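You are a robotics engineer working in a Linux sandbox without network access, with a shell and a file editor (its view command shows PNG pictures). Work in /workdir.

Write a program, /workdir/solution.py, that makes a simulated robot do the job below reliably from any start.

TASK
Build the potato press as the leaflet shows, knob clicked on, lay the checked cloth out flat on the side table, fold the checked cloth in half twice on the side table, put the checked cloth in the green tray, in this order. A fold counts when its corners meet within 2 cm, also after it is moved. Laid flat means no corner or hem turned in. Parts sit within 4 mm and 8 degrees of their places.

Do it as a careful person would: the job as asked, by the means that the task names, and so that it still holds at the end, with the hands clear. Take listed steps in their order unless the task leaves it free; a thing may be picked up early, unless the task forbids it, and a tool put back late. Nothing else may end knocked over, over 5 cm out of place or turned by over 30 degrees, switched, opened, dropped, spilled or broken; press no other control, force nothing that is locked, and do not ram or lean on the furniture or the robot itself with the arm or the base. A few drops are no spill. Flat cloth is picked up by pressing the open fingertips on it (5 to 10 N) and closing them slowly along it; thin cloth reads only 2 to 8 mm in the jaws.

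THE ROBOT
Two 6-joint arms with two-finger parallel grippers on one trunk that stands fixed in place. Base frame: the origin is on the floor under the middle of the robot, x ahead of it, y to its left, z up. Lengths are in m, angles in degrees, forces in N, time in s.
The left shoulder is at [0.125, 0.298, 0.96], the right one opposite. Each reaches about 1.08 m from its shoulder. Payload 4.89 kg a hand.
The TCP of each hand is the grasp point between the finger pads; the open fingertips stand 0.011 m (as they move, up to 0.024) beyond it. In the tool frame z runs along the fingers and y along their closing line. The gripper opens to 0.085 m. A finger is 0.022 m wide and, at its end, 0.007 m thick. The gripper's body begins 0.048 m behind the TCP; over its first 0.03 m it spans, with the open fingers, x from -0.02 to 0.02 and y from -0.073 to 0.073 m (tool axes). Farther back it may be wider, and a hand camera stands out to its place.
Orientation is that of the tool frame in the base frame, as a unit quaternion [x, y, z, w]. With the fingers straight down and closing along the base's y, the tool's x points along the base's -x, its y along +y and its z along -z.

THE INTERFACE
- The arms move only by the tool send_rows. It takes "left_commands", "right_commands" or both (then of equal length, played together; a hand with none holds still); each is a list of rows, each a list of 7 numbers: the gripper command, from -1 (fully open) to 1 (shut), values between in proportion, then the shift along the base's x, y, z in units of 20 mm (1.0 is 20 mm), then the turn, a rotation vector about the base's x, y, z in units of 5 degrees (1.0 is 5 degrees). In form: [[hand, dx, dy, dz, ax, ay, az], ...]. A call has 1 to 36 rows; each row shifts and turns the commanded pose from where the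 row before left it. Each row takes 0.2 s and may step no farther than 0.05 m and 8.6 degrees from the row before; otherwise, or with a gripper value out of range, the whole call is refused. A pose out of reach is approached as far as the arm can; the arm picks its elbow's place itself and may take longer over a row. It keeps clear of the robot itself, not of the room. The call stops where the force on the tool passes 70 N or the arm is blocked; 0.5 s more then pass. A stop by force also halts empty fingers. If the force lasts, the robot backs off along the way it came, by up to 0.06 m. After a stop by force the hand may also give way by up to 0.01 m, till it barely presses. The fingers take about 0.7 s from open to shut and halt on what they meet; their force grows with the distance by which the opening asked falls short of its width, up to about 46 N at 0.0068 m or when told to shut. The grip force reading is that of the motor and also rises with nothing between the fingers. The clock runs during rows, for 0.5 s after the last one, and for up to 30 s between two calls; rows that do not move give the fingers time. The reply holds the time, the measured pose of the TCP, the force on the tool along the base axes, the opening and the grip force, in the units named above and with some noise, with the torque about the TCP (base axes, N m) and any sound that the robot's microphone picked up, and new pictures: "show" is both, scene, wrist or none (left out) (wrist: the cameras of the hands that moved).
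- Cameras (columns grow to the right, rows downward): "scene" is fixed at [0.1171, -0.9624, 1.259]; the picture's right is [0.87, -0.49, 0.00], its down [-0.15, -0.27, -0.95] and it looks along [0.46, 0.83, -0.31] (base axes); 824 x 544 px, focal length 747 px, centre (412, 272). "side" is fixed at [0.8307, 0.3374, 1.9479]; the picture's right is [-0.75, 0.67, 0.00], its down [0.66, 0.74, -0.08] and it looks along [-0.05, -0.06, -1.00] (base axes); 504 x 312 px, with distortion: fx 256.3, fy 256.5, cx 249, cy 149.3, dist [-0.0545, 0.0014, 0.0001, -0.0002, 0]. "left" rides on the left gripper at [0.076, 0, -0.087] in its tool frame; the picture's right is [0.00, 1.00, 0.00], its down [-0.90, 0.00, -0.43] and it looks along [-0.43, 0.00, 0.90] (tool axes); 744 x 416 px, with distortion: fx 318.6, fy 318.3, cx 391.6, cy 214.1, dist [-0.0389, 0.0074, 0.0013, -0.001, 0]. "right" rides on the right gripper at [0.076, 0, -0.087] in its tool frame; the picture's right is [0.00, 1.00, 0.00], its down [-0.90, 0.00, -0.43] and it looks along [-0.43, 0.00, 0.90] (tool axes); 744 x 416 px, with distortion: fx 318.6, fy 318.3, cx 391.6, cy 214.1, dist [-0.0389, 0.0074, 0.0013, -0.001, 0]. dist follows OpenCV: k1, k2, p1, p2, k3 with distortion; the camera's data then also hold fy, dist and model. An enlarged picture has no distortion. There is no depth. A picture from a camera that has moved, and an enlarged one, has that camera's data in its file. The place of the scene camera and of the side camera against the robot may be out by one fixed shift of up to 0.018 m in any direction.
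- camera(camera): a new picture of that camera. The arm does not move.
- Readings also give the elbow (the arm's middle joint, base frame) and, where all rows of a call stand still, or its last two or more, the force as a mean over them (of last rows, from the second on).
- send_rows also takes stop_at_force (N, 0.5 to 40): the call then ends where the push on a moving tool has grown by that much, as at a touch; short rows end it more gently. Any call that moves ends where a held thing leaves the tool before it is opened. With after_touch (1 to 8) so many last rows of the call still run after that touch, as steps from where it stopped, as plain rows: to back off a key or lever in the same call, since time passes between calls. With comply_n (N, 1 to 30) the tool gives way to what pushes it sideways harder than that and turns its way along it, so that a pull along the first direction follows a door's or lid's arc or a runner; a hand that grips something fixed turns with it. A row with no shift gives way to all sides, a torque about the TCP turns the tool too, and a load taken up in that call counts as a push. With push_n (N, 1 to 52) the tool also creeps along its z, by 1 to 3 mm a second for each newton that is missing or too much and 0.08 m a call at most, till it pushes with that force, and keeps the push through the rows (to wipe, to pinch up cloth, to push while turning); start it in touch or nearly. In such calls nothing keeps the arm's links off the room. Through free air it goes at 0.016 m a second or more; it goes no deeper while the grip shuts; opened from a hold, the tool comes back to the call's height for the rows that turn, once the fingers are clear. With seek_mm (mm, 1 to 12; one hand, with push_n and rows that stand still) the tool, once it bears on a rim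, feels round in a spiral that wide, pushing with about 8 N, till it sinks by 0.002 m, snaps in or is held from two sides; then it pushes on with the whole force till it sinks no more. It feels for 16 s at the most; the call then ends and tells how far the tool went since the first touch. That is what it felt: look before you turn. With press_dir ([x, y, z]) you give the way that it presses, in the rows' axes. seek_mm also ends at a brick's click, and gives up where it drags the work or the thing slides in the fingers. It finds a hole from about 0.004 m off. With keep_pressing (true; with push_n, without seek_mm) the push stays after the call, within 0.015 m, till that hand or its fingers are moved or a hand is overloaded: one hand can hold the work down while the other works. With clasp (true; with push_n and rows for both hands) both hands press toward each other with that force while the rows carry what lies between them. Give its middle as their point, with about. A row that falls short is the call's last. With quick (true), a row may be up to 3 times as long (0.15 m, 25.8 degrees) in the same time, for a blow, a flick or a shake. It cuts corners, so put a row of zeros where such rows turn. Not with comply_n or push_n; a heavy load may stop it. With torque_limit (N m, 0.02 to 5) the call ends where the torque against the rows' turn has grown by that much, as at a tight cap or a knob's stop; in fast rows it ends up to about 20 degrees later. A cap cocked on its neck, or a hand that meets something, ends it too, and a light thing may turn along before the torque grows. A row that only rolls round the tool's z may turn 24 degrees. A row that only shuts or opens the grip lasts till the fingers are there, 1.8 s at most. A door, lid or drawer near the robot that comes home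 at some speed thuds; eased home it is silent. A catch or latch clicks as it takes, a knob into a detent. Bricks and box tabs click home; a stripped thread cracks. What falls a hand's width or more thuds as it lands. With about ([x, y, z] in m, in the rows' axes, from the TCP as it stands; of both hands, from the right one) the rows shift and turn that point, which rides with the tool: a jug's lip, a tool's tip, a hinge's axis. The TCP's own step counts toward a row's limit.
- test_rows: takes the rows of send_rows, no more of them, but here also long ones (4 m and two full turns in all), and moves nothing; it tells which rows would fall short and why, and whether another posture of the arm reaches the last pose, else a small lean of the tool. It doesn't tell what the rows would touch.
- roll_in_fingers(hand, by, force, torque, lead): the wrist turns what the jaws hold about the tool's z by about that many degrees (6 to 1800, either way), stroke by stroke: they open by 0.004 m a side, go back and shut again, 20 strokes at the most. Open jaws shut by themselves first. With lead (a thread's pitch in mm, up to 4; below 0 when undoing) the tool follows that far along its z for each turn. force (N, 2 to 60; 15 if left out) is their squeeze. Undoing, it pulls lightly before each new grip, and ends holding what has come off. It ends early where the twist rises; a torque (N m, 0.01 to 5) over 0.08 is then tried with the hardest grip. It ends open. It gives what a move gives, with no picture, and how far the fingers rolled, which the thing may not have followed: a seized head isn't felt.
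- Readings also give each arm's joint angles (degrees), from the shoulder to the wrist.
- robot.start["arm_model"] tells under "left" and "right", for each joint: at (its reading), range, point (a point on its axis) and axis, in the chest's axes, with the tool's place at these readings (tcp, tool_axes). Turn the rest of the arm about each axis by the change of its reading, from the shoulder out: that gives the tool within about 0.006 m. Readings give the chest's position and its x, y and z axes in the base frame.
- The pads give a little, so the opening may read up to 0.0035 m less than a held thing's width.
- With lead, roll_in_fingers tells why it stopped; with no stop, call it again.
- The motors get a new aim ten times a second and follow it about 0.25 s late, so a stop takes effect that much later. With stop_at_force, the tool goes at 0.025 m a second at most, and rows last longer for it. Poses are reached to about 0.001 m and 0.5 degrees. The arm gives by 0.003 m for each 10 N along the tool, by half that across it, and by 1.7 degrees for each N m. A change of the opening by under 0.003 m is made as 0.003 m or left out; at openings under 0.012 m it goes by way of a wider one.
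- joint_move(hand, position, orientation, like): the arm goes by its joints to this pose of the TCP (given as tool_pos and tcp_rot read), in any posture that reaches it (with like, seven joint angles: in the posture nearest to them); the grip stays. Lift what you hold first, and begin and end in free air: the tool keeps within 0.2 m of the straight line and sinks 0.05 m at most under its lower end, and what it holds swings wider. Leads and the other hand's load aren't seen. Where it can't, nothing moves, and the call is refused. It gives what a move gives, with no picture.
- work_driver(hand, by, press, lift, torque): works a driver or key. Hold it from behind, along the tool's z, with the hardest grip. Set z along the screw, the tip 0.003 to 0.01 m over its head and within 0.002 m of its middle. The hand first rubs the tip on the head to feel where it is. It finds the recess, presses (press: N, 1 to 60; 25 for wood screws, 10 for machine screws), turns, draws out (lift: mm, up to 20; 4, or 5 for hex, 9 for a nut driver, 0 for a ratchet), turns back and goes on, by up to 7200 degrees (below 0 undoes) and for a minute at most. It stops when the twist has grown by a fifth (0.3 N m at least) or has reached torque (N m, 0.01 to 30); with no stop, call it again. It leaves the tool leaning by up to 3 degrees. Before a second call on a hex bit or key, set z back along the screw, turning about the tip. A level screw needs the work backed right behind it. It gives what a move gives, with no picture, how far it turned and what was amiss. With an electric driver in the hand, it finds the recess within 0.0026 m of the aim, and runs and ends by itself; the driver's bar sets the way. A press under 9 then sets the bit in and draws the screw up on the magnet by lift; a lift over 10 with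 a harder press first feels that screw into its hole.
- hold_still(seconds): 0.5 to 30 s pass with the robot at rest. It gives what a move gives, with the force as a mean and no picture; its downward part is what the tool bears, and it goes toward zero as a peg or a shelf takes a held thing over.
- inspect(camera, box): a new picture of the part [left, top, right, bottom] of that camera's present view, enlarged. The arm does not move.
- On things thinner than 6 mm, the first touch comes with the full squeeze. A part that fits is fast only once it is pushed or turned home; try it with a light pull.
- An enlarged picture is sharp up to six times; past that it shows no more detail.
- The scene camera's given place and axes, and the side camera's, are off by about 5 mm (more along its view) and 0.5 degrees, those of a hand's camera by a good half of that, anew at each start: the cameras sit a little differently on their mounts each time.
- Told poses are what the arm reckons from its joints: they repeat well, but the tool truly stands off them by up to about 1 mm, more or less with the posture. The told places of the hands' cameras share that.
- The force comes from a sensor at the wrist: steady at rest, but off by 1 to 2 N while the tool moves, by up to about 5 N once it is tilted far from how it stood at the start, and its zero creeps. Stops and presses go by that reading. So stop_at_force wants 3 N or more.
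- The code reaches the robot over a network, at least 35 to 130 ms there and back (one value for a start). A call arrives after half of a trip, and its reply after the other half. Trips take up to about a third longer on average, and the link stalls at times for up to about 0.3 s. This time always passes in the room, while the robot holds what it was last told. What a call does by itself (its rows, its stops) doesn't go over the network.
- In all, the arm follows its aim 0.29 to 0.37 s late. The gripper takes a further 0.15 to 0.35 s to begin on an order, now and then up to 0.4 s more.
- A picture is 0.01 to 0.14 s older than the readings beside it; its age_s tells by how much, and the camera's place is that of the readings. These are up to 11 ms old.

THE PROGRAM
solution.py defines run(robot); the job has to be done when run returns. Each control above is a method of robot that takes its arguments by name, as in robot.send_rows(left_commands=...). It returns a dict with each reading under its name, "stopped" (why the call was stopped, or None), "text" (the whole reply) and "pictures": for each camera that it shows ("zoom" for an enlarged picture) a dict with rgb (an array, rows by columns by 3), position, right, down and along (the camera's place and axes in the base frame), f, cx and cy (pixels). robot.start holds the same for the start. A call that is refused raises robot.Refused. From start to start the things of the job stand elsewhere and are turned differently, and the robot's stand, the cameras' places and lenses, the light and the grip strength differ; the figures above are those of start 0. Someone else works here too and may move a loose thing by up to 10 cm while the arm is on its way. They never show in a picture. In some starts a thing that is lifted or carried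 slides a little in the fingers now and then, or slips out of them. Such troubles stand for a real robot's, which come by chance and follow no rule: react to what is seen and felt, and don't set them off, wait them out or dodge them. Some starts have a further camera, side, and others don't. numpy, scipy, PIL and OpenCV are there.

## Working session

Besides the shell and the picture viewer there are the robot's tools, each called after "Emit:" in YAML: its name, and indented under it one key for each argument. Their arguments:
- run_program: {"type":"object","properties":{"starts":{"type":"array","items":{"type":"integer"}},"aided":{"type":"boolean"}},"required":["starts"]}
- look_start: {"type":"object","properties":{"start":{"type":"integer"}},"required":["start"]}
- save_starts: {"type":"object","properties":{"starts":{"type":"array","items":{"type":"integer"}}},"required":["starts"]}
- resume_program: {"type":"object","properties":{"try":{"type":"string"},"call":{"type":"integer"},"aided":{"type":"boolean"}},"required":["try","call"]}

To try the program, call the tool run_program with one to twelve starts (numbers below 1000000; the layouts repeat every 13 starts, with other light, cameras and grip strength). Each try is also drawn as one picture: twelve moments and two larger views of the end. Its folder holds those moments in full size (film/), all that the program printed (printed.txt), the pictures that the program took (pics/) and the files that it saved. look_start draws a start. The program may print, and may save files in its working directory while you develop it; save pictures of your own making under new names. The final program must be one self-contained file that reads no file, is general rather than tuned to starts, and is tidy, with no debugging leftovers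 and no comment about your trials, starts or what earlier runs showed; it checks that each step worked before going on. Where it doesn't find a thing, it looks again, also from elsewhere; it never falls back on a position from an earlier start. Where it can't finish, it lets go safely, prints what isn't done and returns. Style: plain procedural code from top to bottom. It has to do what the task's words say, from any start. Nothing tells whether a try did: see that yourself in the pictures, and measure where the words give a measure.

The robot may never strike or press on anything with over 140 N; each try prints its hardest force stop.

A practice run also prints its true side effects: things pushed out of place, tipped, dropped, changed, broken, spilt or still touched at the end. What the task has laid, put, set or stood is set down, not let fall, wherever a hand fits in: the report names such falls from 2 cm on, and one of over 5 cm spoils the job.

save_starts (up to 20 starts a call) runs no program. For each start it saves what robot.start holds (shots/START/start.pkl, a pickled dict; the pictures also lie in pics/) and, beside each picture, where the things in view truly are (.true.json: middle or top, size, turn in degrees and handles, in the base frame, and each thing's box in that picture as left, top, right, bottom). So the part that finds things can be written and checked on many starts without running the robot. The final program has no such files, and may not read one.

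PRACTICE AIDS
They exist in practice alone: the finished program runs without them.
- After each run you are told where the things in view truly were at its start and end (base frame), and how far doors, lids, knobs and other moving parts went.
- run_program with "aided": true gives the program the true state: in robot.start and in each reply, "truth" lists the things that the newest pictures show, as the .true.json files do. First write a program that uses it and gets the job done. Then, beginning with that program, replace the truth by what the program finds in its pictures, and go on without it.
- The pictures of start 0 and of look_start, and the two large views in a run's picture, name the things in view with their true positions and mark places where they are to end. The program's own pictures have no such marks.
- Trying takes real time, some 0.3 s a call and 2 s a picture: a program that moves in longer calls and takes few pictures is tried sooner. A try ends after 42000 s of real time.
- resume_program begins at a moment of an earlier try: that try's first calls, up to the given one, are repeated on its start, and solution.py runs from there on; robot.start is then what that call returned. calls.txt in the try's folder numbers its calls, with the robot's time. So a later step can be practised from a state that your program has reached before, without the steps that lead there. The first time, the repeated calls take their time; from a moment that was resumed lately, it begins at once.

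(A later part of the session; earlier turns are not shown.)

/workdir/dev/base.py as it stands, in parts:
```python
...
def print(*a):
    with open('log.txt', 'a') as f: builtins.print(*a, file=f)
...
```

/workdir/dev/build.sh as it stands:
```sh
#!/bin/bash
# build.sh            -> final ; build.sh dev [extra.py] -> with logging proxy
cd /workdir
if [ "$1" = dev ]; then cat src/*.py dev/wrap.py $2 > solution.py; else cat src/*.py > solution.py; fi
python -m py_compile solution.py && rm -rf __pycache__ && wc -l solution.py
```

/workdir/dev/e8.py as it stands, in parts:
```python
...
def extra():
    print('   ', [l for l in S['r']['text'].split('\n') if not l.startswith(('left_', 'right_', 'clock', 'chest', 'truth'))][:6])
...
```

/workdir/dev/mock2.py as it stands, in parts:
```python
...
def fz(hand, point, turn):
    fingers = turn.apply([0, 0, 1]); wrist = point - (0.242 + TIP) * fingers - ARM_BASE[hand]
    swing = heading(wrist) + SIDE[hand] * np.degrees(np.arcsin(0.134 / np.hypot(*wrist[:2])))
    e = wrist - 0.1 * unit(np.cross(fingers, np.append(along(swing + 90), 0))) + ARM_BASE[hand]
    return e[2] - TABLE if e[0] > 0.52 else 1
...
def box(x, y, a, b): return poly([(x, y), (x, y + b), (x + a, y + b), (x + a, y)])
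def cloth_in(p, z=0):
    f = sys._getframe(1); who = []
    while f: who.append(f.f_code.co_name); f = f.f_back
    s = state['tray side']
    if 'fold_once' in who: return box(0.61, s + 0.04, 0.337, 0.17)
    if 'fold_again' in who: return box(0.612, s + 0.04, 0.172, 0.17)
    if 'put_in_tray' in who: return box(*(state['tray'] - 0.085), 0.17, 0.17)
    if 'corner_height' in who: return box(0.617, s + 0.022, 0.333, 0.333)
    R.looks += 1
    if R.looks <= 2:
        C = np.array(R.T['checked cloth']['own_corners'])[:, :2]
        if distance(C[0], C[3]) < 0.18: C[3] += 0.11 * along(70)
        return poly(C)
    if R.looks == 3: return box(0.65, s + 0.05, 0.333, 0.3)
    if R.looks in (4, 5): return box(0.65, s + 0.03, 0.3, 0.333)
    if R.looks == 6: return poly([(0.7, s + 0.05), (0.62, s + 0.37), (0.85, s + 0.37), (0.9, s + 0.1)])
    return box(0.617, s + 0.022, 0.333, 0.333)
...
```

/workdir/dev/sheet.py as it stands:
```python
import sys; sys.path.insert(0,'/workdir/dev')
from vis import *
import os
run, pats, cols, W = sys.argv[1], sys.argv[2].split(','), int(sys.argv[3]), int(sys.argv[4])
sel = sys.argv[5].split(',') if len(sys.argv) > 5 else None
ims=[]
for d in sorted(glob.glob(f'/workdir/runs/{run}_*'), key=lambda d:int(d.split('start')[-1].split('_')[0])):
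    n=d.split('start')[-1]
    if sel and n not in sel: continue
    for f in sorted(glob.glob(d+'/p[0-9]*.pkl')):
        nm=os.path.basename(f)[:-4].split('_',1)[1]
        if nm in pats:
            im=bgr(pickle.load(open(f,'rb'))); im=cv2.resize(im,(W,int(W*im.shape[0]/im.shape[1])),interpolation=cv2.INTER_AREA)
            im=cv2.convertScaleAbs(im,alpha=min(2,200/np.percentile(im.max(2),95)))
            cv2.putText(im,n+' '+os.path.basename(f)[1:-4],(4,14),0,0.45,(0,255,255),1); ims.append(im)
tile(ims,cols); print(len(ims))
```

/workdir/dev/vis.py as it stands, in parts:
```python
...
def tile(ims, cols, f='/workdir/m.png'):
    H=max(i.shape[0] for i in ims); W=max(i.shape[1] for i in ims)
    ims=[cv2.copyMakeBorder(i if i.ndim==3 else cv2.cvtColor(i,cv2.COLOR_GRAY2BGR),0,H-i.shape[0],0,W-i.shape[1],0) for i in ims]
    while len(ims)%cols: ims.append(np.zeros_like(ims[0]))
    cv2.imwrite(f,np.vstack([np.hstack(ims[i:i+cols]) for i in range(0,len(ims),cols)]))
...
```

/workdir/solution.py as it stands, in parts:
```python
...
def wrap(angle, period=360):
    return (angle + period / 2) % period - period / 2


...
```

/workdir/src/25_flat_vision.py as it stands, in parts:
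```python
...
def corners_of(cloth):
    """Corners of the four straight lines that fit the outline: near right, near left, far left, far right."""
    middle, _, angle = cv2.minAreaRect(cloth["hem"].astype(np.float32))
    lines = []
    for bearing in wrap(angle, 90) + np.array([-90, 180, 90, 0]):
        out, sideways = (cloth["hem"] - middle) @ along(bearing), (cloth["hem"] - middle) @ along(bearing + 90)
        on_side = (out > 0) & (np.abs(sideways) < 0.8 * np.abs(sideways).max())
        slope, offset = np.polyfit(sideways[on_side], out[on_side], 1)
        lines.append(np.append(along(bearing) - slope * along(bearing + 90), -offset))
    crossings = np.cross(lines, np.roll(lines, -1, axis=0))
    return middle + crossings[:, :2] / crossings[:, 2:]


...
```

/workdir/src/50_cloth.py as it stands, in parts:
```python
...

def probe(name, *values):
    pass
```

View /workdir/m.png

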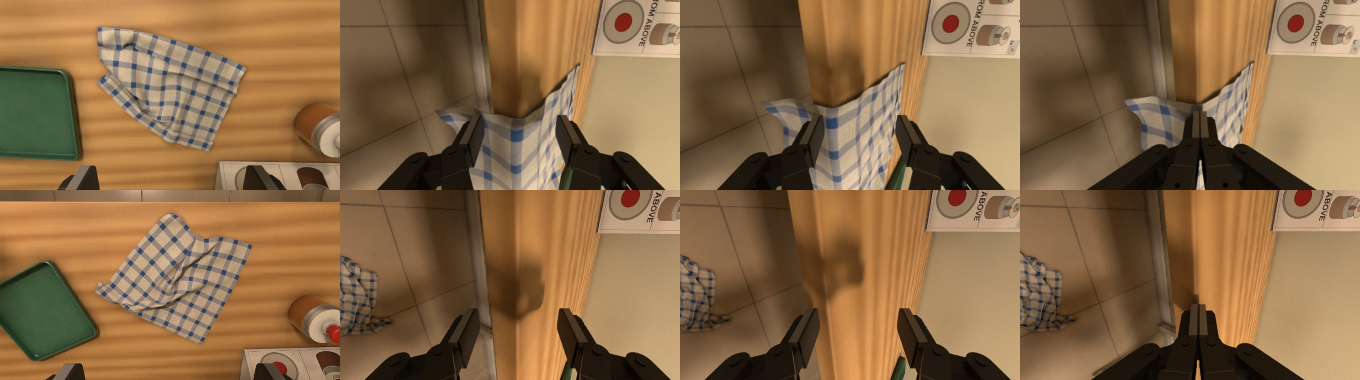

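```bash
cd /workdir; cat > dev/x_half.py <<'EOF'
ROUNDS = 11
ATTEMPTS = 2
PROBES = dict(f2top=(), clamp0=('left',))
EOF
python - <<'EOF'
p='dev/mock2.py'
s=open(p).read()
s=s.replace("    if R.looks == 6: return poly","    if R.looks in (6, 7, 8): return box(0.62, s + 0.03, 0.333, 0.28)\n    if R.looks == 9: return box(0.594, s + 0.03, 0.2, 0.33)\n    if R.looks == 10: return poly")
open(p,'w').write(s)
EOF
timeout 550 python dev/mock2.py 2 4 7 12 2>&1 | cut -c1-600; dev/build.sh dev dev/x_half.py
```

```text
Done: build the press, lay the cloth flat, fold it twice, put it in the tray
2 calls 230 t 406 side -0.026  {}
Done: build the press, lay the cloth flat, fold it twice, put it in the tray
4 calls 230 t 410 side 0.063  {}
Done: build the press, lay the cloth flat, fold it twice, put it in the tray
7 calls 230 t 411 side 0.063  {}
Done: build the press, lay the cloth flat, fold it twice, put it in the tray
12 calls 221 t 381 side 0.030  {}
1256 solution.py
```

Emit:
run_program:
  starts: [131,132,133,134,135,136,137,138,139,140,141,142]
  aided: true

```text
start 131: the program ran to its end; ended at 421 s after 225 calls; force stops 0; side effects: none; picture: runs/029_start131/film.png
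truly, at the start (base frame, m): press beaker middle [0.868, 0.509, 0.777], turned 35.0 degrees; press sieve middle [0.884, 0.684, 0.775], turned -173.0 degrees; press plunger middle [0.764, 0.662, 0.789], turned 48.0 degrees; guide lid middle [0.738, 0.516, 0.751], turned -85.0 degrees; press knob middle [0.851, 0.386, 0.755], turned 57.0 degrees; checked cloth middle [0.905, 0.207, 0.76], its own corners [[0.807, 0.223, 0.75], [0.872, 0.164, 0.741], [0.994, 0.139, 0.741], [0.984, 0.364, 0.747]], 32% lying open; cloth tray top [0.868, -0.178, 0.744], turned -65.0 degrees; door middle [0.2, 0.972, 0.999], turned to 0.0 degrees (shut 0.0, open 100.0); door lever middle [0.489, 0.972, 1.021], turned to -0.0 degrees (shut 0.0, open 40.0)
truly, at the end (base frame, m): press beaker middle [0.861, 0.55, 0.777], turned 34.0 degrees; press sieve middle [0.861, 0.55, 0.805], turned 151.0 degrees; press plunger middle [0.862, 0.551, 0.822], turned 13.0 degrees; guide lid middle [0.861, 0.551, 0.845], turned -125.0 degrees; press knob middle [0.862, 0.551, 0.873], turned -68.0 degrees; checked cloth middle [0.874, -0.168, 0.748], its own corners [[0.77, -0.133, 0.749], [0.767, -0.132, 0.748], [0.766, -0.129, 0.745], [0.776, -0.131, 0.755]], 27% lying open; side table top [0.895, 0.2, 0.74], turned -90.0 degrees; cloth tray top [0.868, -0.178, 0.744], turned -65.0 degrees; green tray middle [0.868, -0.178, 0.752], turned -65.0 degrees
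truly, parts that move: door turns from 0 (shut) to 100 (open) degrees: 0 at the start, 0 to 0 on the way, 0 at the end; door lever turns from 0 (shut) to 40 (open) degrees: -0 at the start, -0 to -0 on the way, -0 at the end
Done: build the press, lay the cloth flat, fold it twice, put it in the tray

start 132: the program ran to its end; ended at 414 s after 234 calls; force stops 0; side effects: none; picture: runs/029_start132/film.png
truly, at the start (base frame, m): press beaker middle [0.781, 0.367, 0.777], turned -83.0 degrees; press sieve middle [0.876, 0.505, 0.775], turned -29.0 degrees; press plunger middle [0.739, 0.72, 0.789], turned -128.0 degrees; guide lid middle [0.718, 0.555, 0.751], turned -119.0 degrees; press knob middle [0.642, 0.39, 0.755], turned -62.0 degrees; checked cloth middle [0.922, 0.186, 0.76], its own corners [[0.837, 0.208, 0.761], [0.894, 0.136, 0.741], [1.01, 0.121, 0.741], [0.974, 0.35, 0.741]], 29% lying open; side table top [0.895, 0.2, 0.74], turned -90.0 degrees; cloth tray top [0.865, -0.165, 0.744], turned -71.0 degrees
truly, at the end (base frame, m): press beaker middle [0.783, 0.555, 0.777], turned -82.0 degrees; press sieve middle [0.783, 0.554, 0.805], turned -67.0 degrees; press plunger middle [0.784, 0.555, 0.822], turned -163.0 degrees; guide lid middle [0.784, 0.554, 0.845], turned -152.0 degrees; press knob middle [0.784, 0.555, 0.873], turned -96.0 degrees; checked cloth middle [0.869, -0.155, 0.748], its own corners [[0.767, -0.115, 0.748], [0.767, -0.109, 0.748], [0.765, -0.106, 0.745], [0.77, -0.111, 0.749]], 26% lying open; side table top [0.895, 0.2, 0.74], turned -90.0 degrees; cloth tray top [0.865, -0.165, 0.744], turned -71.0 degrees; green tray middle [0.865, -0.165, 0.752], turned -71.0 degrees
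truly, parts that move: door lever turns from 0 (shut) to 40 (open) degrees: -0 at the start, -0 to -0 on the way, -0 at the end
Done: build the press, lay the cloth flat, fold it twice, put it in the tray

start 133: the program ran to its end; ended at 411 s after 225 calls; force stops 0; side effects: none; picture: runs/029_start133/film.png
truly, at the start (base frame, m): press beaker middle [0.817, 0.53, 0.777], turned 169.0 degrees; press sieve middle [0.876, 0.699, 0.775], turned 37.0 degrees; press plunger middle [0.726, 0.694, 0.789], turned 96.0 degrees; guide lid middle [0.646, 0.539, 0.751], turned -51.0 degrees; press knob middle [0.812, 0.414, 0.755], turned -63.0 degrees; checked cloth middle [0.887, 0.206, 0.762], its own corners [[0.796, 0.22, 0.749], [0.854, 0.148, 0.741], [0.96, 0.128, 0.741], [0.965, 0.355, 0.762]], 29% lying open; side table top [0.895, 0.2, 0.74], turned -90.0 degrees; cloth tray top [0.848, -0.153, 0.744], turned -117.0 degrees
truly, at the end (base frame, m): press beaker middle [0.808, 0.578, 0.777], turned 169.0 degrees; press sieve middle [0.808, 0.577, 0.805], turned 2.0 degrees; press plunger middle [0.808, 0.577, 0.822], turned 63.0 degrees; guide lid middle [0.808, 0.576, 0.845], turned -85.0 degrees; press knob middle [0.808, 0.577, 0.873], turned 158.0 degrees; checked cloth middle [0.85, -0.157, 0.747], its own corners [[0.823, -0.053, 0.749], [0.816, -0.05, 0.748], [0.821, -0.044, 0.745], [0.824, -0.053, 0.751]], 27% lying open; side table top [0.895, 0.2, 0.74], turned -90.0 degrees; cloth tray top [0.846, -0.153, 0.744], turned -117.0 degrees; green tray middle [0.846, -0.153, 0.752], turned -117.0 degrees
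truly, parts that move: door lever turns from 0 (shut) to 40 (open) degrees: -0 at the start, -0 to -0 on the way, -0 at the end
Done: build the press, lay the cloth flat, fold it twice, put it in the tray

start 134: the program ran to its end; ended at 534 s after 296 calls; force stops 0; side effects: none; picture: runs/029_start134/film.png
truly, at the start (base frame, m): press beaker middle [0.765, 0.409, 0.777], turned 36.0 degrees; press sieve middle [0.895, 0.638, 0.775], turned -49.0 degrees; press plunger middle [0.773, 0.607, 0.789], turned 89.0 degrees; guide lid middle [0.663, 0.624, 0.751], turned -162.0 degrees; press knob middle [0.652, 0.451, 0.755], turned 24.0 degrees; checked cloth middle [0.819, 0.182, 0.76], its own corners [[0.744, 0.226, 0.741], [0.78, 0.135, 0.741], [0.916, 0.113, 0.741], [0.9, 0.333, 0.741]], 31% lying open; side table top [0.895, 0.2, 0.74], turned -90.0 degrees; cloth tray top [0.889, -0.061, 0.744], turned -97.0 degrees
truly, at the end (base frame, m): press beaker middle [0.784, 0.64, 0.777], turned 31.0 degrees; press sieve middle [0.783, 0.638, 0.805], turned -104.0 degrees; press plunger middle [0.783, 0.636, 0.822], turned 48.0 degrees; guide lid middle [0.784, 0.636, 0.845], turned 158.0 degrees; press knob middle [0.783, 0.636, 0.873], turned -16.0 degrees; checked cloth middle [0.894, -0.056, 0.748], its own corners [[0.823, 0.031, 0.749], [0.823, 0.026, 0.748], [0.818, 0.028, 0.746], [0.825, 0.03, 0.746]], 26% lying open; side table top [0.895, 0.2, 0.74], turned -90.0 degrees; cloth tray top [0.889, -0.061, 0.744], turned -97.0 degrees
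truly, parts that move: door lever turns from 0 (shut) to 40 (open) degrees: -0 at the start, -0 to -0 on the way, -0 at the end
Done: build the press, lay the cloth flat, fold it twice, put it in the tray

start 135: the program ran to its end; ended at 397 s after 225 calls; force stops 0; side effects: none; picture: runs/029_start135/film.png
truly, at the start (base frame, m): press beaker middle [0.765, 0.416, 0.777], turned -2.0 degrees; press sieve middle [0.872, 0.634, 0.775], turned -108.0 degrees; press plunger middle [0.683, 0.685, 0.789], turned -19.0 degrees; guide lid middle [0.737, 0.556, 0.751], turned -87.0 degrees; press knob middle [0.665, 0.354, 0.755], turned -13.0 degrees; checked cloth middle [0.857, 0.148, 0.759], its own corners [[0.764, 0.157, 0.75], [0.812, 0.087, 0.741], [0.938, 0.07, 0.741], [0.903, 0.309, 0.741]], 28% lying open; side table top [0.895, 0.2, 0.74], turned -90.0 degrees; cloth tray top [0.894, -0.114, 0.744], turned -99.0 degrees; door lever middle [0.489, 0.972, 1.021], turned to -0.0 degrees (shut 0.0, open 40.0)
truly, at the end (base frame, m): press beaker middle [0.782, 0.595, 0.777], turned -1.0 degrees; press sieve middle [0.782, 0.593, 0.805], turned -157.0 degrees; press plunger middle [0.783, 0.593, 0.822], turned -53.0 degrees; guide lid middle [0.783, 0.592, 0.845], turned -121.0 degrees; press knob middle [0.783, 0.593, 0.873], turned -107.0 degrees; checked cloth middle [0.897, -0.103, 0.748], its own corners [[0.82, -0.017, 0.748], [0.821, -0.021, 0.747], [0.819, -0.02, 0.745], [0.831, -0.021, 0.752]], 26% lying open; side table top [0.895, 0.2, 0.74], turned -90.0 degrees; cloth tray top [0.893, -0.114, 0.744], turned -99.0 degrees
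truly, parts that move: door lever turns from 0 (shut) to 40 (open) degrees: -0 at the start, -0 to -0 on the way, -0 at the end
Done: build the press, lay the cloth flat, fold it twice, put it in the tray

start 136: the program ran to its end; ended at 571 s after 301 calls; force stops 0; side effects: none; picture: runs/029_start136/film.png
truly, at the start (base frame, m): press beaker middle [0.797, 0.457, 0.777], turned -80.0 degrees; press sieve middle [0.877, 0.641, 0.775], turned -85.0 degrees; press plunger middle [0.697, 0.701, 0.789], turned 137.0 degrees; guide lid middle [0.657, 0.551, 0.751], turned -46.0 degrees; press knob middle [0.67, 0.332, 0.755], turned -8.0 degrees; checked cloth middle [0.827, 0.215, 0.76], its own corners [[0.733, 0.242, 0.746], [0.798, 0.165, 0.741], [0.935, 0.163, 0.741], [0.826, 0.347, 0.741]], 27% lying open; side table top [0.895, 0.25, 0.74], turned -90.0 degrees; cloth tray top [0.792, -0.116, 0.744], turned -65.0 degrees; green tray middle [0.792, -0.116, 0.752], turned -65.0 degrees
truly, at the end (base frame, m): press beaker middle [0.783, 0.61, 0.777], turned -80.0 degrees; press sieve middle [0.782, 0.609, 0.805], turned -120.0 degrees; press plunger middle [0.783, 0.61, 0.822], turned 102.0 degrees; guide lid middle [0.783, 0.609, 0.845], turned -82.0 degrees; press knob middle [0.783, 0.61, 0.873], turned -43.0 degrees; checked cloth middle [0.794, -0.106, 0.748], its own corners [[0.686, -0.072, 0.75], [0.692, -0.071, 0.747], [0.684, -0.077, 0.747], [0.691, -0.065, 0.745]], 27% lying open; side table top [0.895, 0.25, 0.74], turned -90.0 degrees; cloth tray top [0.792, -0.116, 0.744], turned -65.0 degrees; green tray middle [0.792, -0.116, 0.752], turned -65.0 degrees
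truly, parts that move: door lever turns from 0 (shut) to 40 (open) degrees: -0 at the start, -0 to -0 on the way, -0 at the end
Done: build the press, lay the cloth flat, fold it twice, put it in the tray

start 137: the program ran to its end; ended at 458 s after 254 calls; force stops 0; side effects: none; picture: runs/029_start137/film.png
truly, at the start (base frame, m): press beaker middle [0.867, 0.447, 0.777], turned -80.0 degrees; press sieve middle [0.904, 0.587, 0.775], turned -84.0 degrees; press plunger middle [0.789, 0.657, 0.789], turned -11.0 degrees; guide lid middle [0.74, 0.393, 0.751], turned 11.0 degrees; press knob middle [0.656, 0.511, 0.755], turned 64.0 degrees; checked cloth middle [0.847, 0.15, 0.765], its own corners [[0.778, 0.184, 0.741], [0.834, 0.091, 0.741], [0.926, 0.086, 0.741], [0.846, 0.267, 0.764]], 18% lying open; cloth tray top [0.826, -0.069, 0.744], turned -104.0 degrees; green tray middle [0.826, -0.069, 0.752], turned -104.0 degrees; door lever middle [0.489, 0.972, 1.021], turned to -0.0 degrees (shut 0.0, open 40.0)
truly, at the end (base frame, m): press beaker middle [0.833, 0.642, 0.777], turned -81.0 degrees; press sieve middle [0.833, 0.641, 0.805], turned -120.0 degrees; press plunger middle [0.834, 0.642, 0.822], turned -47.0 degrees; guide lid middle [0.834, 0.641, 0.845], turned -68.0 degrees; press knob middle [0.834, 0.642, 0.873], turned 36.0 degrees; checked cloth middle [0.834, -0.069, 0.748], its own corners [[0.772, 0.023, 0.749], [0.774, 0.026, 0.748], [0.777, 0.029, 0.747], [0.781, 0.028, 0.751]], 26% lying open; side table top [0.895, 0.2, 0.74], turned -90.0 degrees; cloth tray top [0.826, -0.069, 0.744], turned -104.0 degrees; green tray middle [0.826, -0.069, 0.752], turned -104.0 degrees
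truly, parts that move: door lever turns from 0 (shut) to 40 (open) degrees: -0 at the start, -0 to -0 on the way, -0 at the end
Done: build the press, lay the cloth flat, fold it twice, put it in the tray

start 138: the program ran to its end; ended at 390 s after 225 calls; force stops 0; side effects: none; picture: runs/029_start138/film.png
truly, at the start (base frame, m): press beaker middle [0.9, 0.451, 0.777], turned -45.0 degrees; press sieve middle [0.899, 0.63, 0.775], turned -164.0 degrees; press plunger middle [0.696, 0.642, 0.789], turned 173.0 degrees; guide lid middle [0.69, 0.423, 0.751], turned 70.0 degrees; press knob middle [0.789, 0.468, 0.755], turned 10.0 degrees; checked cloth middle [0.861, 0.169, 0.761], its own corners [[0.777, 0.214, 0.752], [0.827, 0.123, 0.741], [0.923, 0.07, 0.741], [0.964, 0.299, 0.741]], 30% lying open; side table top [0.895, 0.2, 0.74], turned -90.0 degrees; cloth tray top [0.858, -0.164, 0.744], turned -116.0 degrees; green tray middle [0.858, -0.164, 0.752], turned -116.0 degrees
truly, at the end (base frame, m): press beaker middle [0.877, 0.565, 0.777], turned -40.0 degrees; press sieve middle [0.876, 0.564, 0.805], turned 165.0 degrees; press plunger middle [0.876, 0.563, 0.822], turned 142.0 degrees; guide lid middle [0.875, 0.563, 0.845], turned -21.0 degrees; press knob middle [0.876, 0.563, 0.873], turned -35.0 degrees; checked cloth middle [0.859, -0.163, 0.748], its own corners [[0.821, -0.064, 0.749], [0.821, -0.057, 0.748], [0.824, -0.052, 0.745], [0.825, -0.062, 0.749]], 27% lying open; side table top [0.895, 0.2, 0.74], turned -90.0 degrees; cloth tray top [0.856, -0.162, 0.744], turned -116.0 degrees; green tray middle [0.856, -0.162, 0.752], turned -116.0 degrees
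truly, parts that move: door lever turns from 0 (shut) to 40 (open) degrees: -0 at the start, -0 to -0 on the way, -0 at the end
Done: build the press, lay the cloth flat, fold it twice, put it in the tray

start 139: the program ran to its end; ended at 714 s after 378 calls; force stops 0; side effects: none; picture: runs/029_start139/film.png
truly, at the start (base frame, m): press beaker middle [0.878, 0.494, 0.777], turned -58.0 degrees; press sieve middle [0.882, 0.663, 0.775], turned -1.0 degrees; press plunger middle [0.745, 0.585, 0.789], turned -90.0 degrees; guide lid middle [0.708, 0.346, 0.751], turned 179.0 degrees; press knob middle [0.666, 0.676, 0.755], turned -113.0 degrees; checked cloth middle [0.828, 0.141, 0.762], its own corners [[0.738, 0.175, 0.748], [0.795, 0.091, 0.741], [0.908, 0.054, 0.741], [0.908, 0.291, 0.741]], 31% lying open; side table top [0.895, 0.2, 0.74], turned -90.0 degrees; cloth tray top [0.839, -0.081, 0.744], turned -94.0 degrees; door lever middle [0.489, 0.972, 1.021], turned to -0.0 degrees (shut 0.0, open 40.0)
truly, at the end (base frame, m): press beaker middle [0.857, 0.619, 0.777], turned -58.0 degrees; press sieve middle [0.857, 0.618, 0.805], turned -36.0 degrees; press plunger middle [0.858, 0.619, 0.822], turned -171.0 degrees; guide lid middle [0.858, 0.618, 0.845], turned 144.0 degrees; press knob middle [0.858, 0.619, 0.873], turned -146.0 degrees; checked cloth middle [0.844, -0.077, 0.748], its own corners [[0.769, 0.004, 0.75], [0.771, 0.003, 0.752], [0.768, 0.009, 0.745], [0.765, 0.004, 0.749]], 26% lying open; side table top [0.895, 0.2, 0.74], turned -90.0 degrees; cloth tray top [0.839, -0.081, 0.744], turned -94.0 degrees
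truly, parts that move: door lever turns from 0 (shut) to 40 (open) degrees: -0 at the start, -0 to -0 on the way, -0 at the end
Done: build the press, lay the cloth flat, fold it twice, put it in the tray

start 140: the program ran to its end; ended at 418 s after 237 calls; force stops 0; side effects: none; picture: runs/029_start140/film.png
truly, at the start (base frame, m): press beaker middle [0.886, 0.443, 0.777], turned -88.0 degrees; press sieve middle [0.908, 0.598, 0.775], turned -135.0 degrees; press plunger middle [0.776, 0.543, 0.789], turned -99.0 degrees; guide lid middle [0.714, 0.41, 0.751], turned -15.0 degrees; press knob middle [0.66, 0.645, 0.755], turned -79.0 degrees; checked cloth middle [0.907, 0.173, 0.76], its own corners [[0.812, 0.186, 0.741], [0.896, 0.115, 0.741], [1.013, 0.124, 0.741], [0.911, 0.348, 0.741]], 35% lying open; side table top [0.895, 0.2, 0.74], turned -90.0 degrees; cloth tray top [0.891, -0.086, 0.744], turned -99.0 degrees; green tray middle [0.891, -0.086, 0.752], turned -99.0 degrees
truly, at the end (base frame, m): press beaker middle [0.858, 0.619, 0.777], turned -92.0 degrees; press sieve middle [0.86, 0.618, 0.805], turned 174.0 degrees; press plunger middle [0.861, 0.619, 0.822], turned -95.0 degrees; guide lid middle [0.861, 0.619, 0.845], turned -54.0 degrees; press knob middle [0.861, 0.619, 0.873], turned -118.0 degrees; checked cloth middle [0.894, -0.085, 0.748], its own corners [[0.826, 0.003, 0.748], [0.821, -0.001, 0.748], [0.823, 0.004, 0.745], [0.827, 0.002, 0.75]], 26% lying open; side table top [0.895, 0.2, 0.74], turned -90.0 degrees; cloth tray top [0.89, -0.085, 0.744], turned -98.0 degrees
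truly, parts that move: door lever turns from 0 (shut) to 40 (open) degrees: -0 at the start, -0 to -0 on the way, -0 at the end
Done: build the press, lay the cloth flat, fold it twice, put it in the tray

start 141: the program ran to its end; ended at 433 s after 239 calls; force stops 0; side effects: none; picture: runs/029_start141/film.png
truly, at the start (base frame, m): press beaker middle [0.678, 0.304, 0.777], turned 115.0 degrees; press sieve middle [0.896, 0.579, 0.775], turned 109.0 degrees; press plunger middle [0.685, 0.686, 0.789], turned -166.0 degrees; guide lid middle [0.745, 0.504, 0.751], turned -92.0 degrees; press knob middle [0.765, 0.403, 0.755], turned -91.0 degrees; checked cloth middle [0.868, 0.136, 0.762], its own corners [[0.776, 0.176, 0.741], [0.844, 0.078, 0.741], [0.947, 0.069, 0.741], [0.885, 0.293, 0.741]], 30% lying open; side table top [0.895, 0.2, 0.74], turned -90.0 degrees; cloth tray top [0.838, -0.102, 0.744], turned -120.0 degrees; green tray middle [0.838, -0.102, 0.752], turned -120.0 degrees
truly, at the end (base frame, m): press beaker middle [0.736, 0.625, 0.777], turned 115.0 degrees; press sieve middle [0.737, 0.625, 0.805], turned 74.0 degrees; press plunger middle [0.738, 0.625, 0.822], turned 159.0 degrees; guide lid middle [0.737, 0.625, 0.845], turned -97.0 degrees; press knob middle [0.738, 0.625, 0.873], turned -81.0 degrees; checked cloth middle [0.845, -0.098, 0.748], its own corners [[0.804, 0.007, 0.748], [0.801, 0.005, 0.747], [0.803, 0.007, 0.745], [0.811, 0.005, 0.752]], 27% lying open; side table top [0.895, 0.2, 0.74], turned -90.0 degrees; cloth tray top [0.838, -0.102, 0.744], turned -120.0 degrees; green tray middle [0.838, -0.102, 0.752], turned -120.0 degrees
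truly, parts that move: door lever turns from 0 (shut) to 40 (open) degrees: -0 at the start, -0 to -0 on the way, -0 at the end
Done: build the press, lay the cloth flat, fold it twice, put it in the tray

start 142: the program ran to its end; ended at 724 s after 382 calls; force stops 0; side effects: none; picture: runs/029_start142/film.png
truly, at the start (base frame, m): press beaker middle [0.874, 0.477, 0.777], turned -55.0 degrees; press sieve middle [0.862, 0.625, 0.775], turned -125.0 degrees; press plunger middle [0.718, 0.646, 0.789], turned -44.0 degrees; guide lid middle [0.717, 0.504, 0.751], turned -90.0 degrees; press knob middle [0.673, 0.352, 0.755], turned 111.0 degrees; checked cloth middle [0.818, 0.135, 0.766], its own corners [[0.751, 0.177, 0.748], [0.785, 0.082, 0.741], [0.913, 0.059, 0.744], [0.792, 0.207, 0.78]], 19% lying open; side table top [0.895, 0.2, 0.74], turned -90.0 degrees; cloth tray top [0.925, -0.111, 0.744], turned -69.0 degrees
truly, at the end (base frame, m): press beaker middle [0.851, 0.609, 0.777], turned -57.0 degrees; press sieve middle [0.85, 0.607, 0.805], turned -146.0 degrees; press plunger middle [0.852, 0.607, 0.822], turned -79.0 degrees; guide lid middle [0.851, 0.607, 0.845], turned -127.0 degrees; press knob middle [0.852, 0.607, 0.873], turned 74.0 degrees; checked cloth middle [0.927, -0.105, 0.748], its own corners [[0.828, -0.063, 0.758], [0.823, -0.059, 0.745], [0.823, -0.06, 0.746], [0.83, -0.067, 0.756]], 27% lying open; side table top [0.895, 0.2, 0.74], turned -90.0 degrees; cloth tray top [0.925, -0.111, 0.744], turned -69.0 degrees
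truly, parts that move: door lever turns from 0 (shut) to 40 (open) degrees: -0 at the start, -0 to -0 on the way, -0 at the end
Done: build the press, lay the cloth flat, fold it twice, put it in the tray
```

```bash
cd /workdir; cp -r src /tmp/src_029; python dev/sum.py 029; grep -h -E "ODD|CRASH" runs/029*/log.txt | grep -v heard | cut -c1-250 | head; python dev/sheet.py 029 findcloth-layflatZ 7 200 134,136,139,142
```

```text
131 | L0.32 pw2.6 pw1.6 | L0.85 cw1.6,1.6 | L1.0:1,5,4,11 pw2.6,2.6 | foldo[10,-3,12 1,8,3] cw2.6,2.9 [622,0] | foldagain=14(7,8,10) cw3.8,4.5 | putintray=14(10,4,10)
132 <take:the sieve has moved> | L0.29 pw2.1 pw2.4 | L0.83 cw2.1,1.8 | L1.0:1,4,5,1 pw2.4,2.4 | foldo[-5,-5,0 2,7,5] cw2.4,2.8 [628,2] | foldagain=9(4,9,3) cw4.6,5.6 | putintray=9(5,9,4)
133 | L0.29 pw1.5 pw2.5 | L0.87 cw2.1,2.1 | L1.0:1,4,5,1 pw2.5,2.5 | foldo[0,1,2 -1,9,5] cw2.5,2.5 [618,16] | foldagain=11(8,7,6) cw4.7,6.1 | putintray=11(8,9,6)
134 <take:the plunger has moved> | L0.31 pw2.0 pw2.8 | L0.54 cw2.0,2.4 | L0.74 turn | L0.73 cw2.8,4.1 | L0.64 cw1.5,2.0 | L1.0:1,3,7,1 pw2.4,2.4 | foldo[-8,3,0 -7,5,1] cw2.4,2.8 [624,2] | foldagain=5(5,5,4) cw4.3,5.6 | putintray=7(7,5,3)
135 | L0.28 pw2.3 pw2.3 | L0.84 cw2.0,1.6 | L1.0:3,7,4,3 pw2.0,2.0 | foldo[10,-8,2 9,-8,4] cw4.0,3.2 [621,-24] | foldagain=11(10,4,5) cw4.8,4.4 | putintray=13(12,4,7)
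136 | L0.27 pw1.6 draw | L0.33 pw2.4 pw1.6 | L0.69 cw1.6,3.6 | L0.86 turn | L0.86 cw3.6,4.0 | L0.83 cw1.6,1.6 | L1.0:1,3,4,1 pw2.4,2.0 | foldo[-7,2,1 -8,6,1] cw2.4,3.6 [620,-7] | foldagain=12(10,7,4) cw4.4,4.4 | putintray=14(8,12,5)
137 <take:the sieve has moved> | L0.18 pw0.3 pw1.4 draw | L0.25 pw7.1 pw2.0 | L0.72 cw2.4,1.7 | L1.0:7,2,4,1 pw2.4,2.4 | foldo[5,5,1 1,8,9] cw2.4,2.7 [629,-7] | foldagain=7(5,7,4) cw4.4,4.4 | putintray=10(9,6,4)
138 | L0.3 pw2.5 pw1.5 | L0.97:4,1,1,2 cw1.5,1.5 | L1.0:1,4,2,1 pw2.5,2.5 | foldo[-3,-4,1 2,9,2] cw3.2,2.7 [625,-1] | foldagain=13(5,12,4) cw4.5,4.5 | putintray=13(4,12,4)
139 | L0.31 pw2.3 pw0.0 pw2.3 | L0.63 cw1.9,9.9 | L0.79 turn | L0.8 cw3.4,2.7 | L0.78 cw2.7,1.5 | L0.92:1,4,3,21 turn | L0.9 turn | L0.91:1,4,3,22 cw0.8,0.0 <take_corners: fingers as it should be> | L0.87 back | L1.0:1,4,4,-15 cw1.9,2.3 | L1.0:6,1,1,20 pw2.3,2.3 | foldo[2,1,2 -1,2,1] cw2.7,2.7 [632,1] | foldagain=7(5,5,5) cw4.6,4.9 | putintray=9(6,6,7)
140 <put_on:id is not in the fingers> | L0.35 pw2.4 pw2.0 | L0.88 cw2.0,1.7 | L1.0:1,4,5,1 pw2.4,2.4 | foldo[5,1,1 0,7,4] cw2.7,2.4 [627,-2] | foldagain=6(3,6,5) cw6.1,5.4 | putintray=7(6,5,5)
141 | L0.3 pw2.0 draw | L0.41 pw2.4 pw2.4 | L0.81 cw2.0,1.6 | L1.0:1,3,1,4 pw2.0,2.4 | foldo[8,-3,2 1,7,2] cw3.2,2.8 [618,-17] | foldagain=8(7,4,5) cw4.4,4.0 | putintray=11(10,2,7)
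142 | L0.19 pw2.6 draw | L0.22 pw1.6 pw0.6 pw6.4 | L0.24 pw2.6 draw | L0.26 pw1.9 pw1.9 | L0.45 cw8.3,1.6 | L0.99:3,2,6,24 cw1.6,1.9 | L0.87 turn | L0.88 cw3.2,1.6 | L0.89 turn | L0.89 cw1.9,1.6 | L1.0:7,1,1,1 pw2.6,2.6 | foldo[-3,10,6 4,-7,1] cw3.2,2.6 [626,-1] | foldagain=16(6,10,14) cw3.8,4.5 | putintray=15(7,8,13)
35
```

View /workdir/m.png

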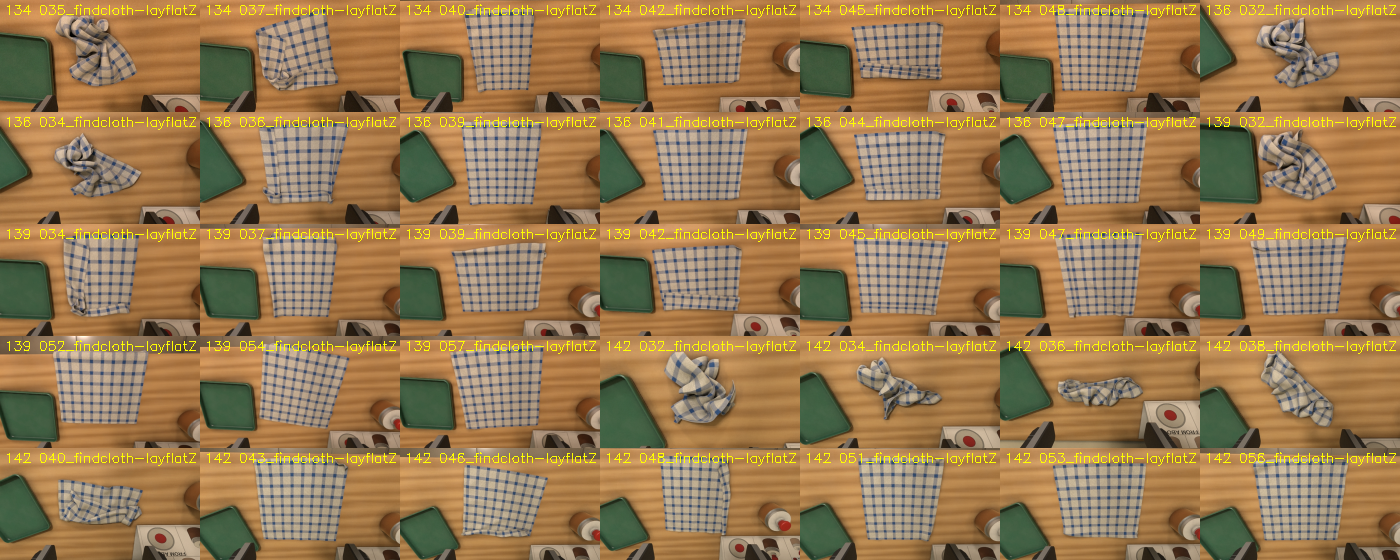

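```bash
cd /workdir; python - <<'EOF'
p='/workdir/src/50_cloth.py'
s=open(p).read()
s=s.replace('''

def probe(name, *values):
    pass
''','')
open(p,'w').write(s)
p='/workdir/src/25_flat_vision.py'
s=open(p).read()
s=s.replace("slope, offset = np.polyfit(sideways[on_side], out[on_side], 1)","slope, offset = np.linalg.lstsq(np.vander(sideways[on_side], 2), out[on_side], rcond=None)[0]")
open(p,'w').write(s)
p='dev/mock2.py'
s=open(p).read()
s=s.replace("def fz(","def probe(*a): pass\ndef fz(",1)
open(p,'w').write(s)
EOF
cat > dev/build.sh <<'EOF'
#!/bin/bash
# build.sh            -> final ; build.sh dev [extra.py] -> with logging proxy
cd /workdir
if [ "$1" = dev ]; then cat src/*.py dev/wrap.py $2 > solution.py; else cat src/*.py | grep -v '^ *probe(' > solution.py; fi
python -m py_compile solution.py && rm -rf __pycache__ && wc -l solution.py
EOF
dev/build.sh; grep -n "probe" solution.py; python -m pyflakes solution.py 2>&1 | head; awk 'length>130' solution.py | wc -l; tail -c 200 src/50_cloth.py | cat -A | tail -4; python - <<'EOF'
import sys; sys.path.insert(0,'/workdir/dev')
from vis import *
import glob
fs=glob.glob('/workdir/runs/00[1-4]*/pics/*zoom*.png'); print(len(fs), fs[:8])
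EOF
python - <<'EOF'
import numpy as np
print(np.linalg.lstsq(np.vander(np.zeros(0),2),np.zeros(0),rcond=None)[0], np.__version__)
EOF
```

```text
1159 solution.py
python3.13: No module named pyflakes
7
    if not near_tray(cloth["middle"], 0.001) or np.abs(sides_of(corners) - 0.175).max() > 0.017:$
        raise Failed("the cloth does not lie folded in the tray")$
$
$
25 ['/workdir/runs/004_start3/pics/012_zoom.png', '/workdir/runs/004_start3/pics/010_zoom.png', '/workdir/runs/004_start12/pics/012_zoom.png', '/workdir/runs/004_start12/pics/010_zoom.png', '/workdir/runs/002_start0/pics/022_zoom.png', '/workdir/runs/002_start0/pics/012_zoom.png', '/workdir/runs/002_start0/pics/009_zoom.png', '/workdir/runs/002_start0/pics/027_zoom.png']
[0. 0.] 2.3.5
```

View /workdir/runs/029_start137/film.png

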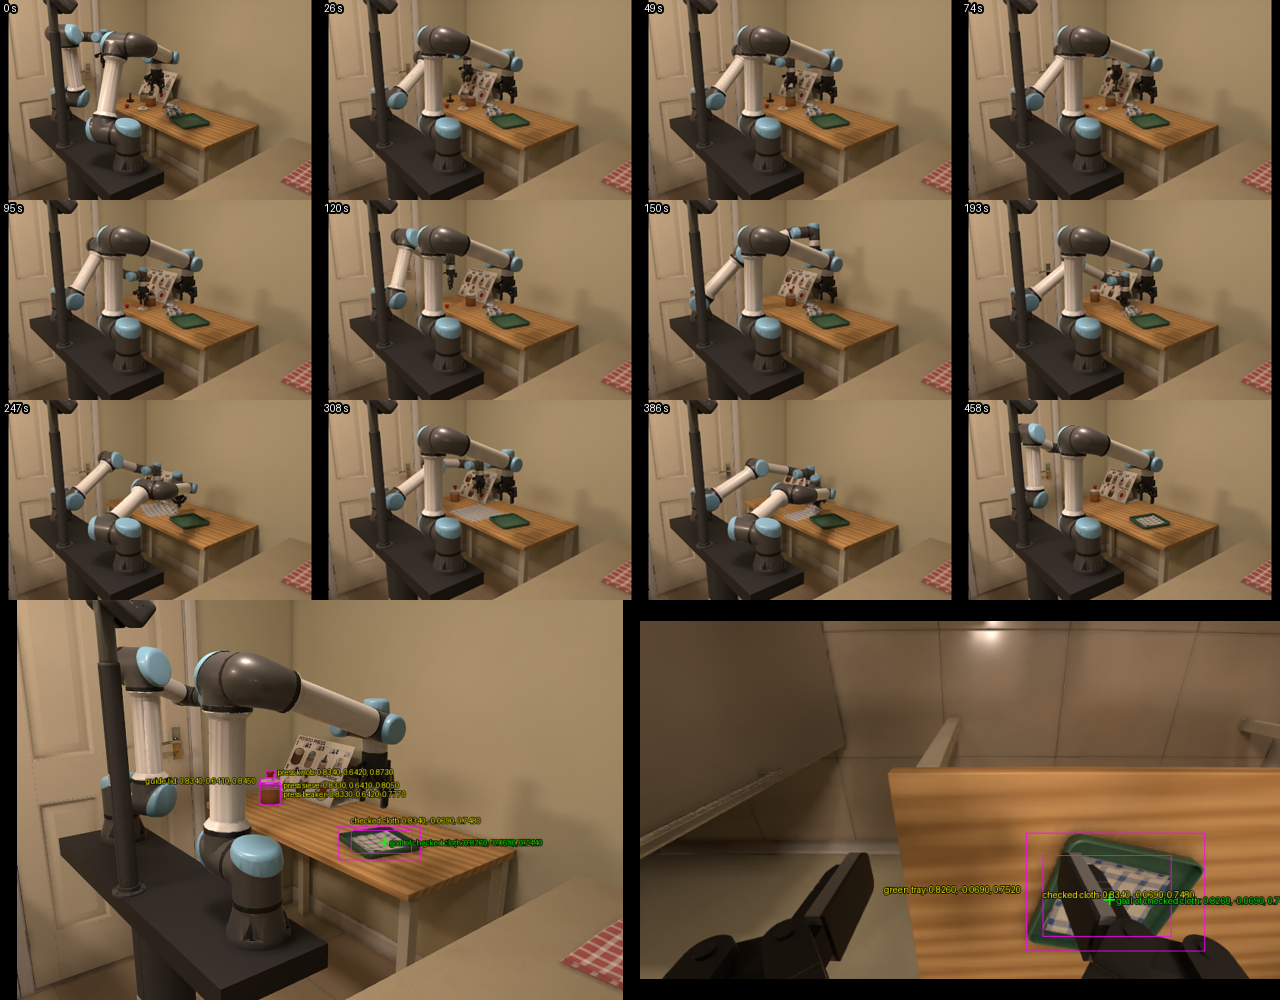

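```bash
cd /workdir; python - <<'EOF'
import sys; sys.path.insert(0,'/workdir/dev')
from vis import *
fs=sorted(glob.glob('/workdir/runs/00[1-2]*/pics/*zoom*.png'))
ims=[]
for f in fs:
    im=cv2.imread(f); im=cv2.resize(im,(230,int(230*im.shape[0]/im.shape[1]))); cv2.putText(im,f[14:17]+' '+f[-12:-9],(2,12),0,.4,(0,255,255),1); ims.append(im[:170])
tile(ims,6)
EOF
```

```text
(no output)
```

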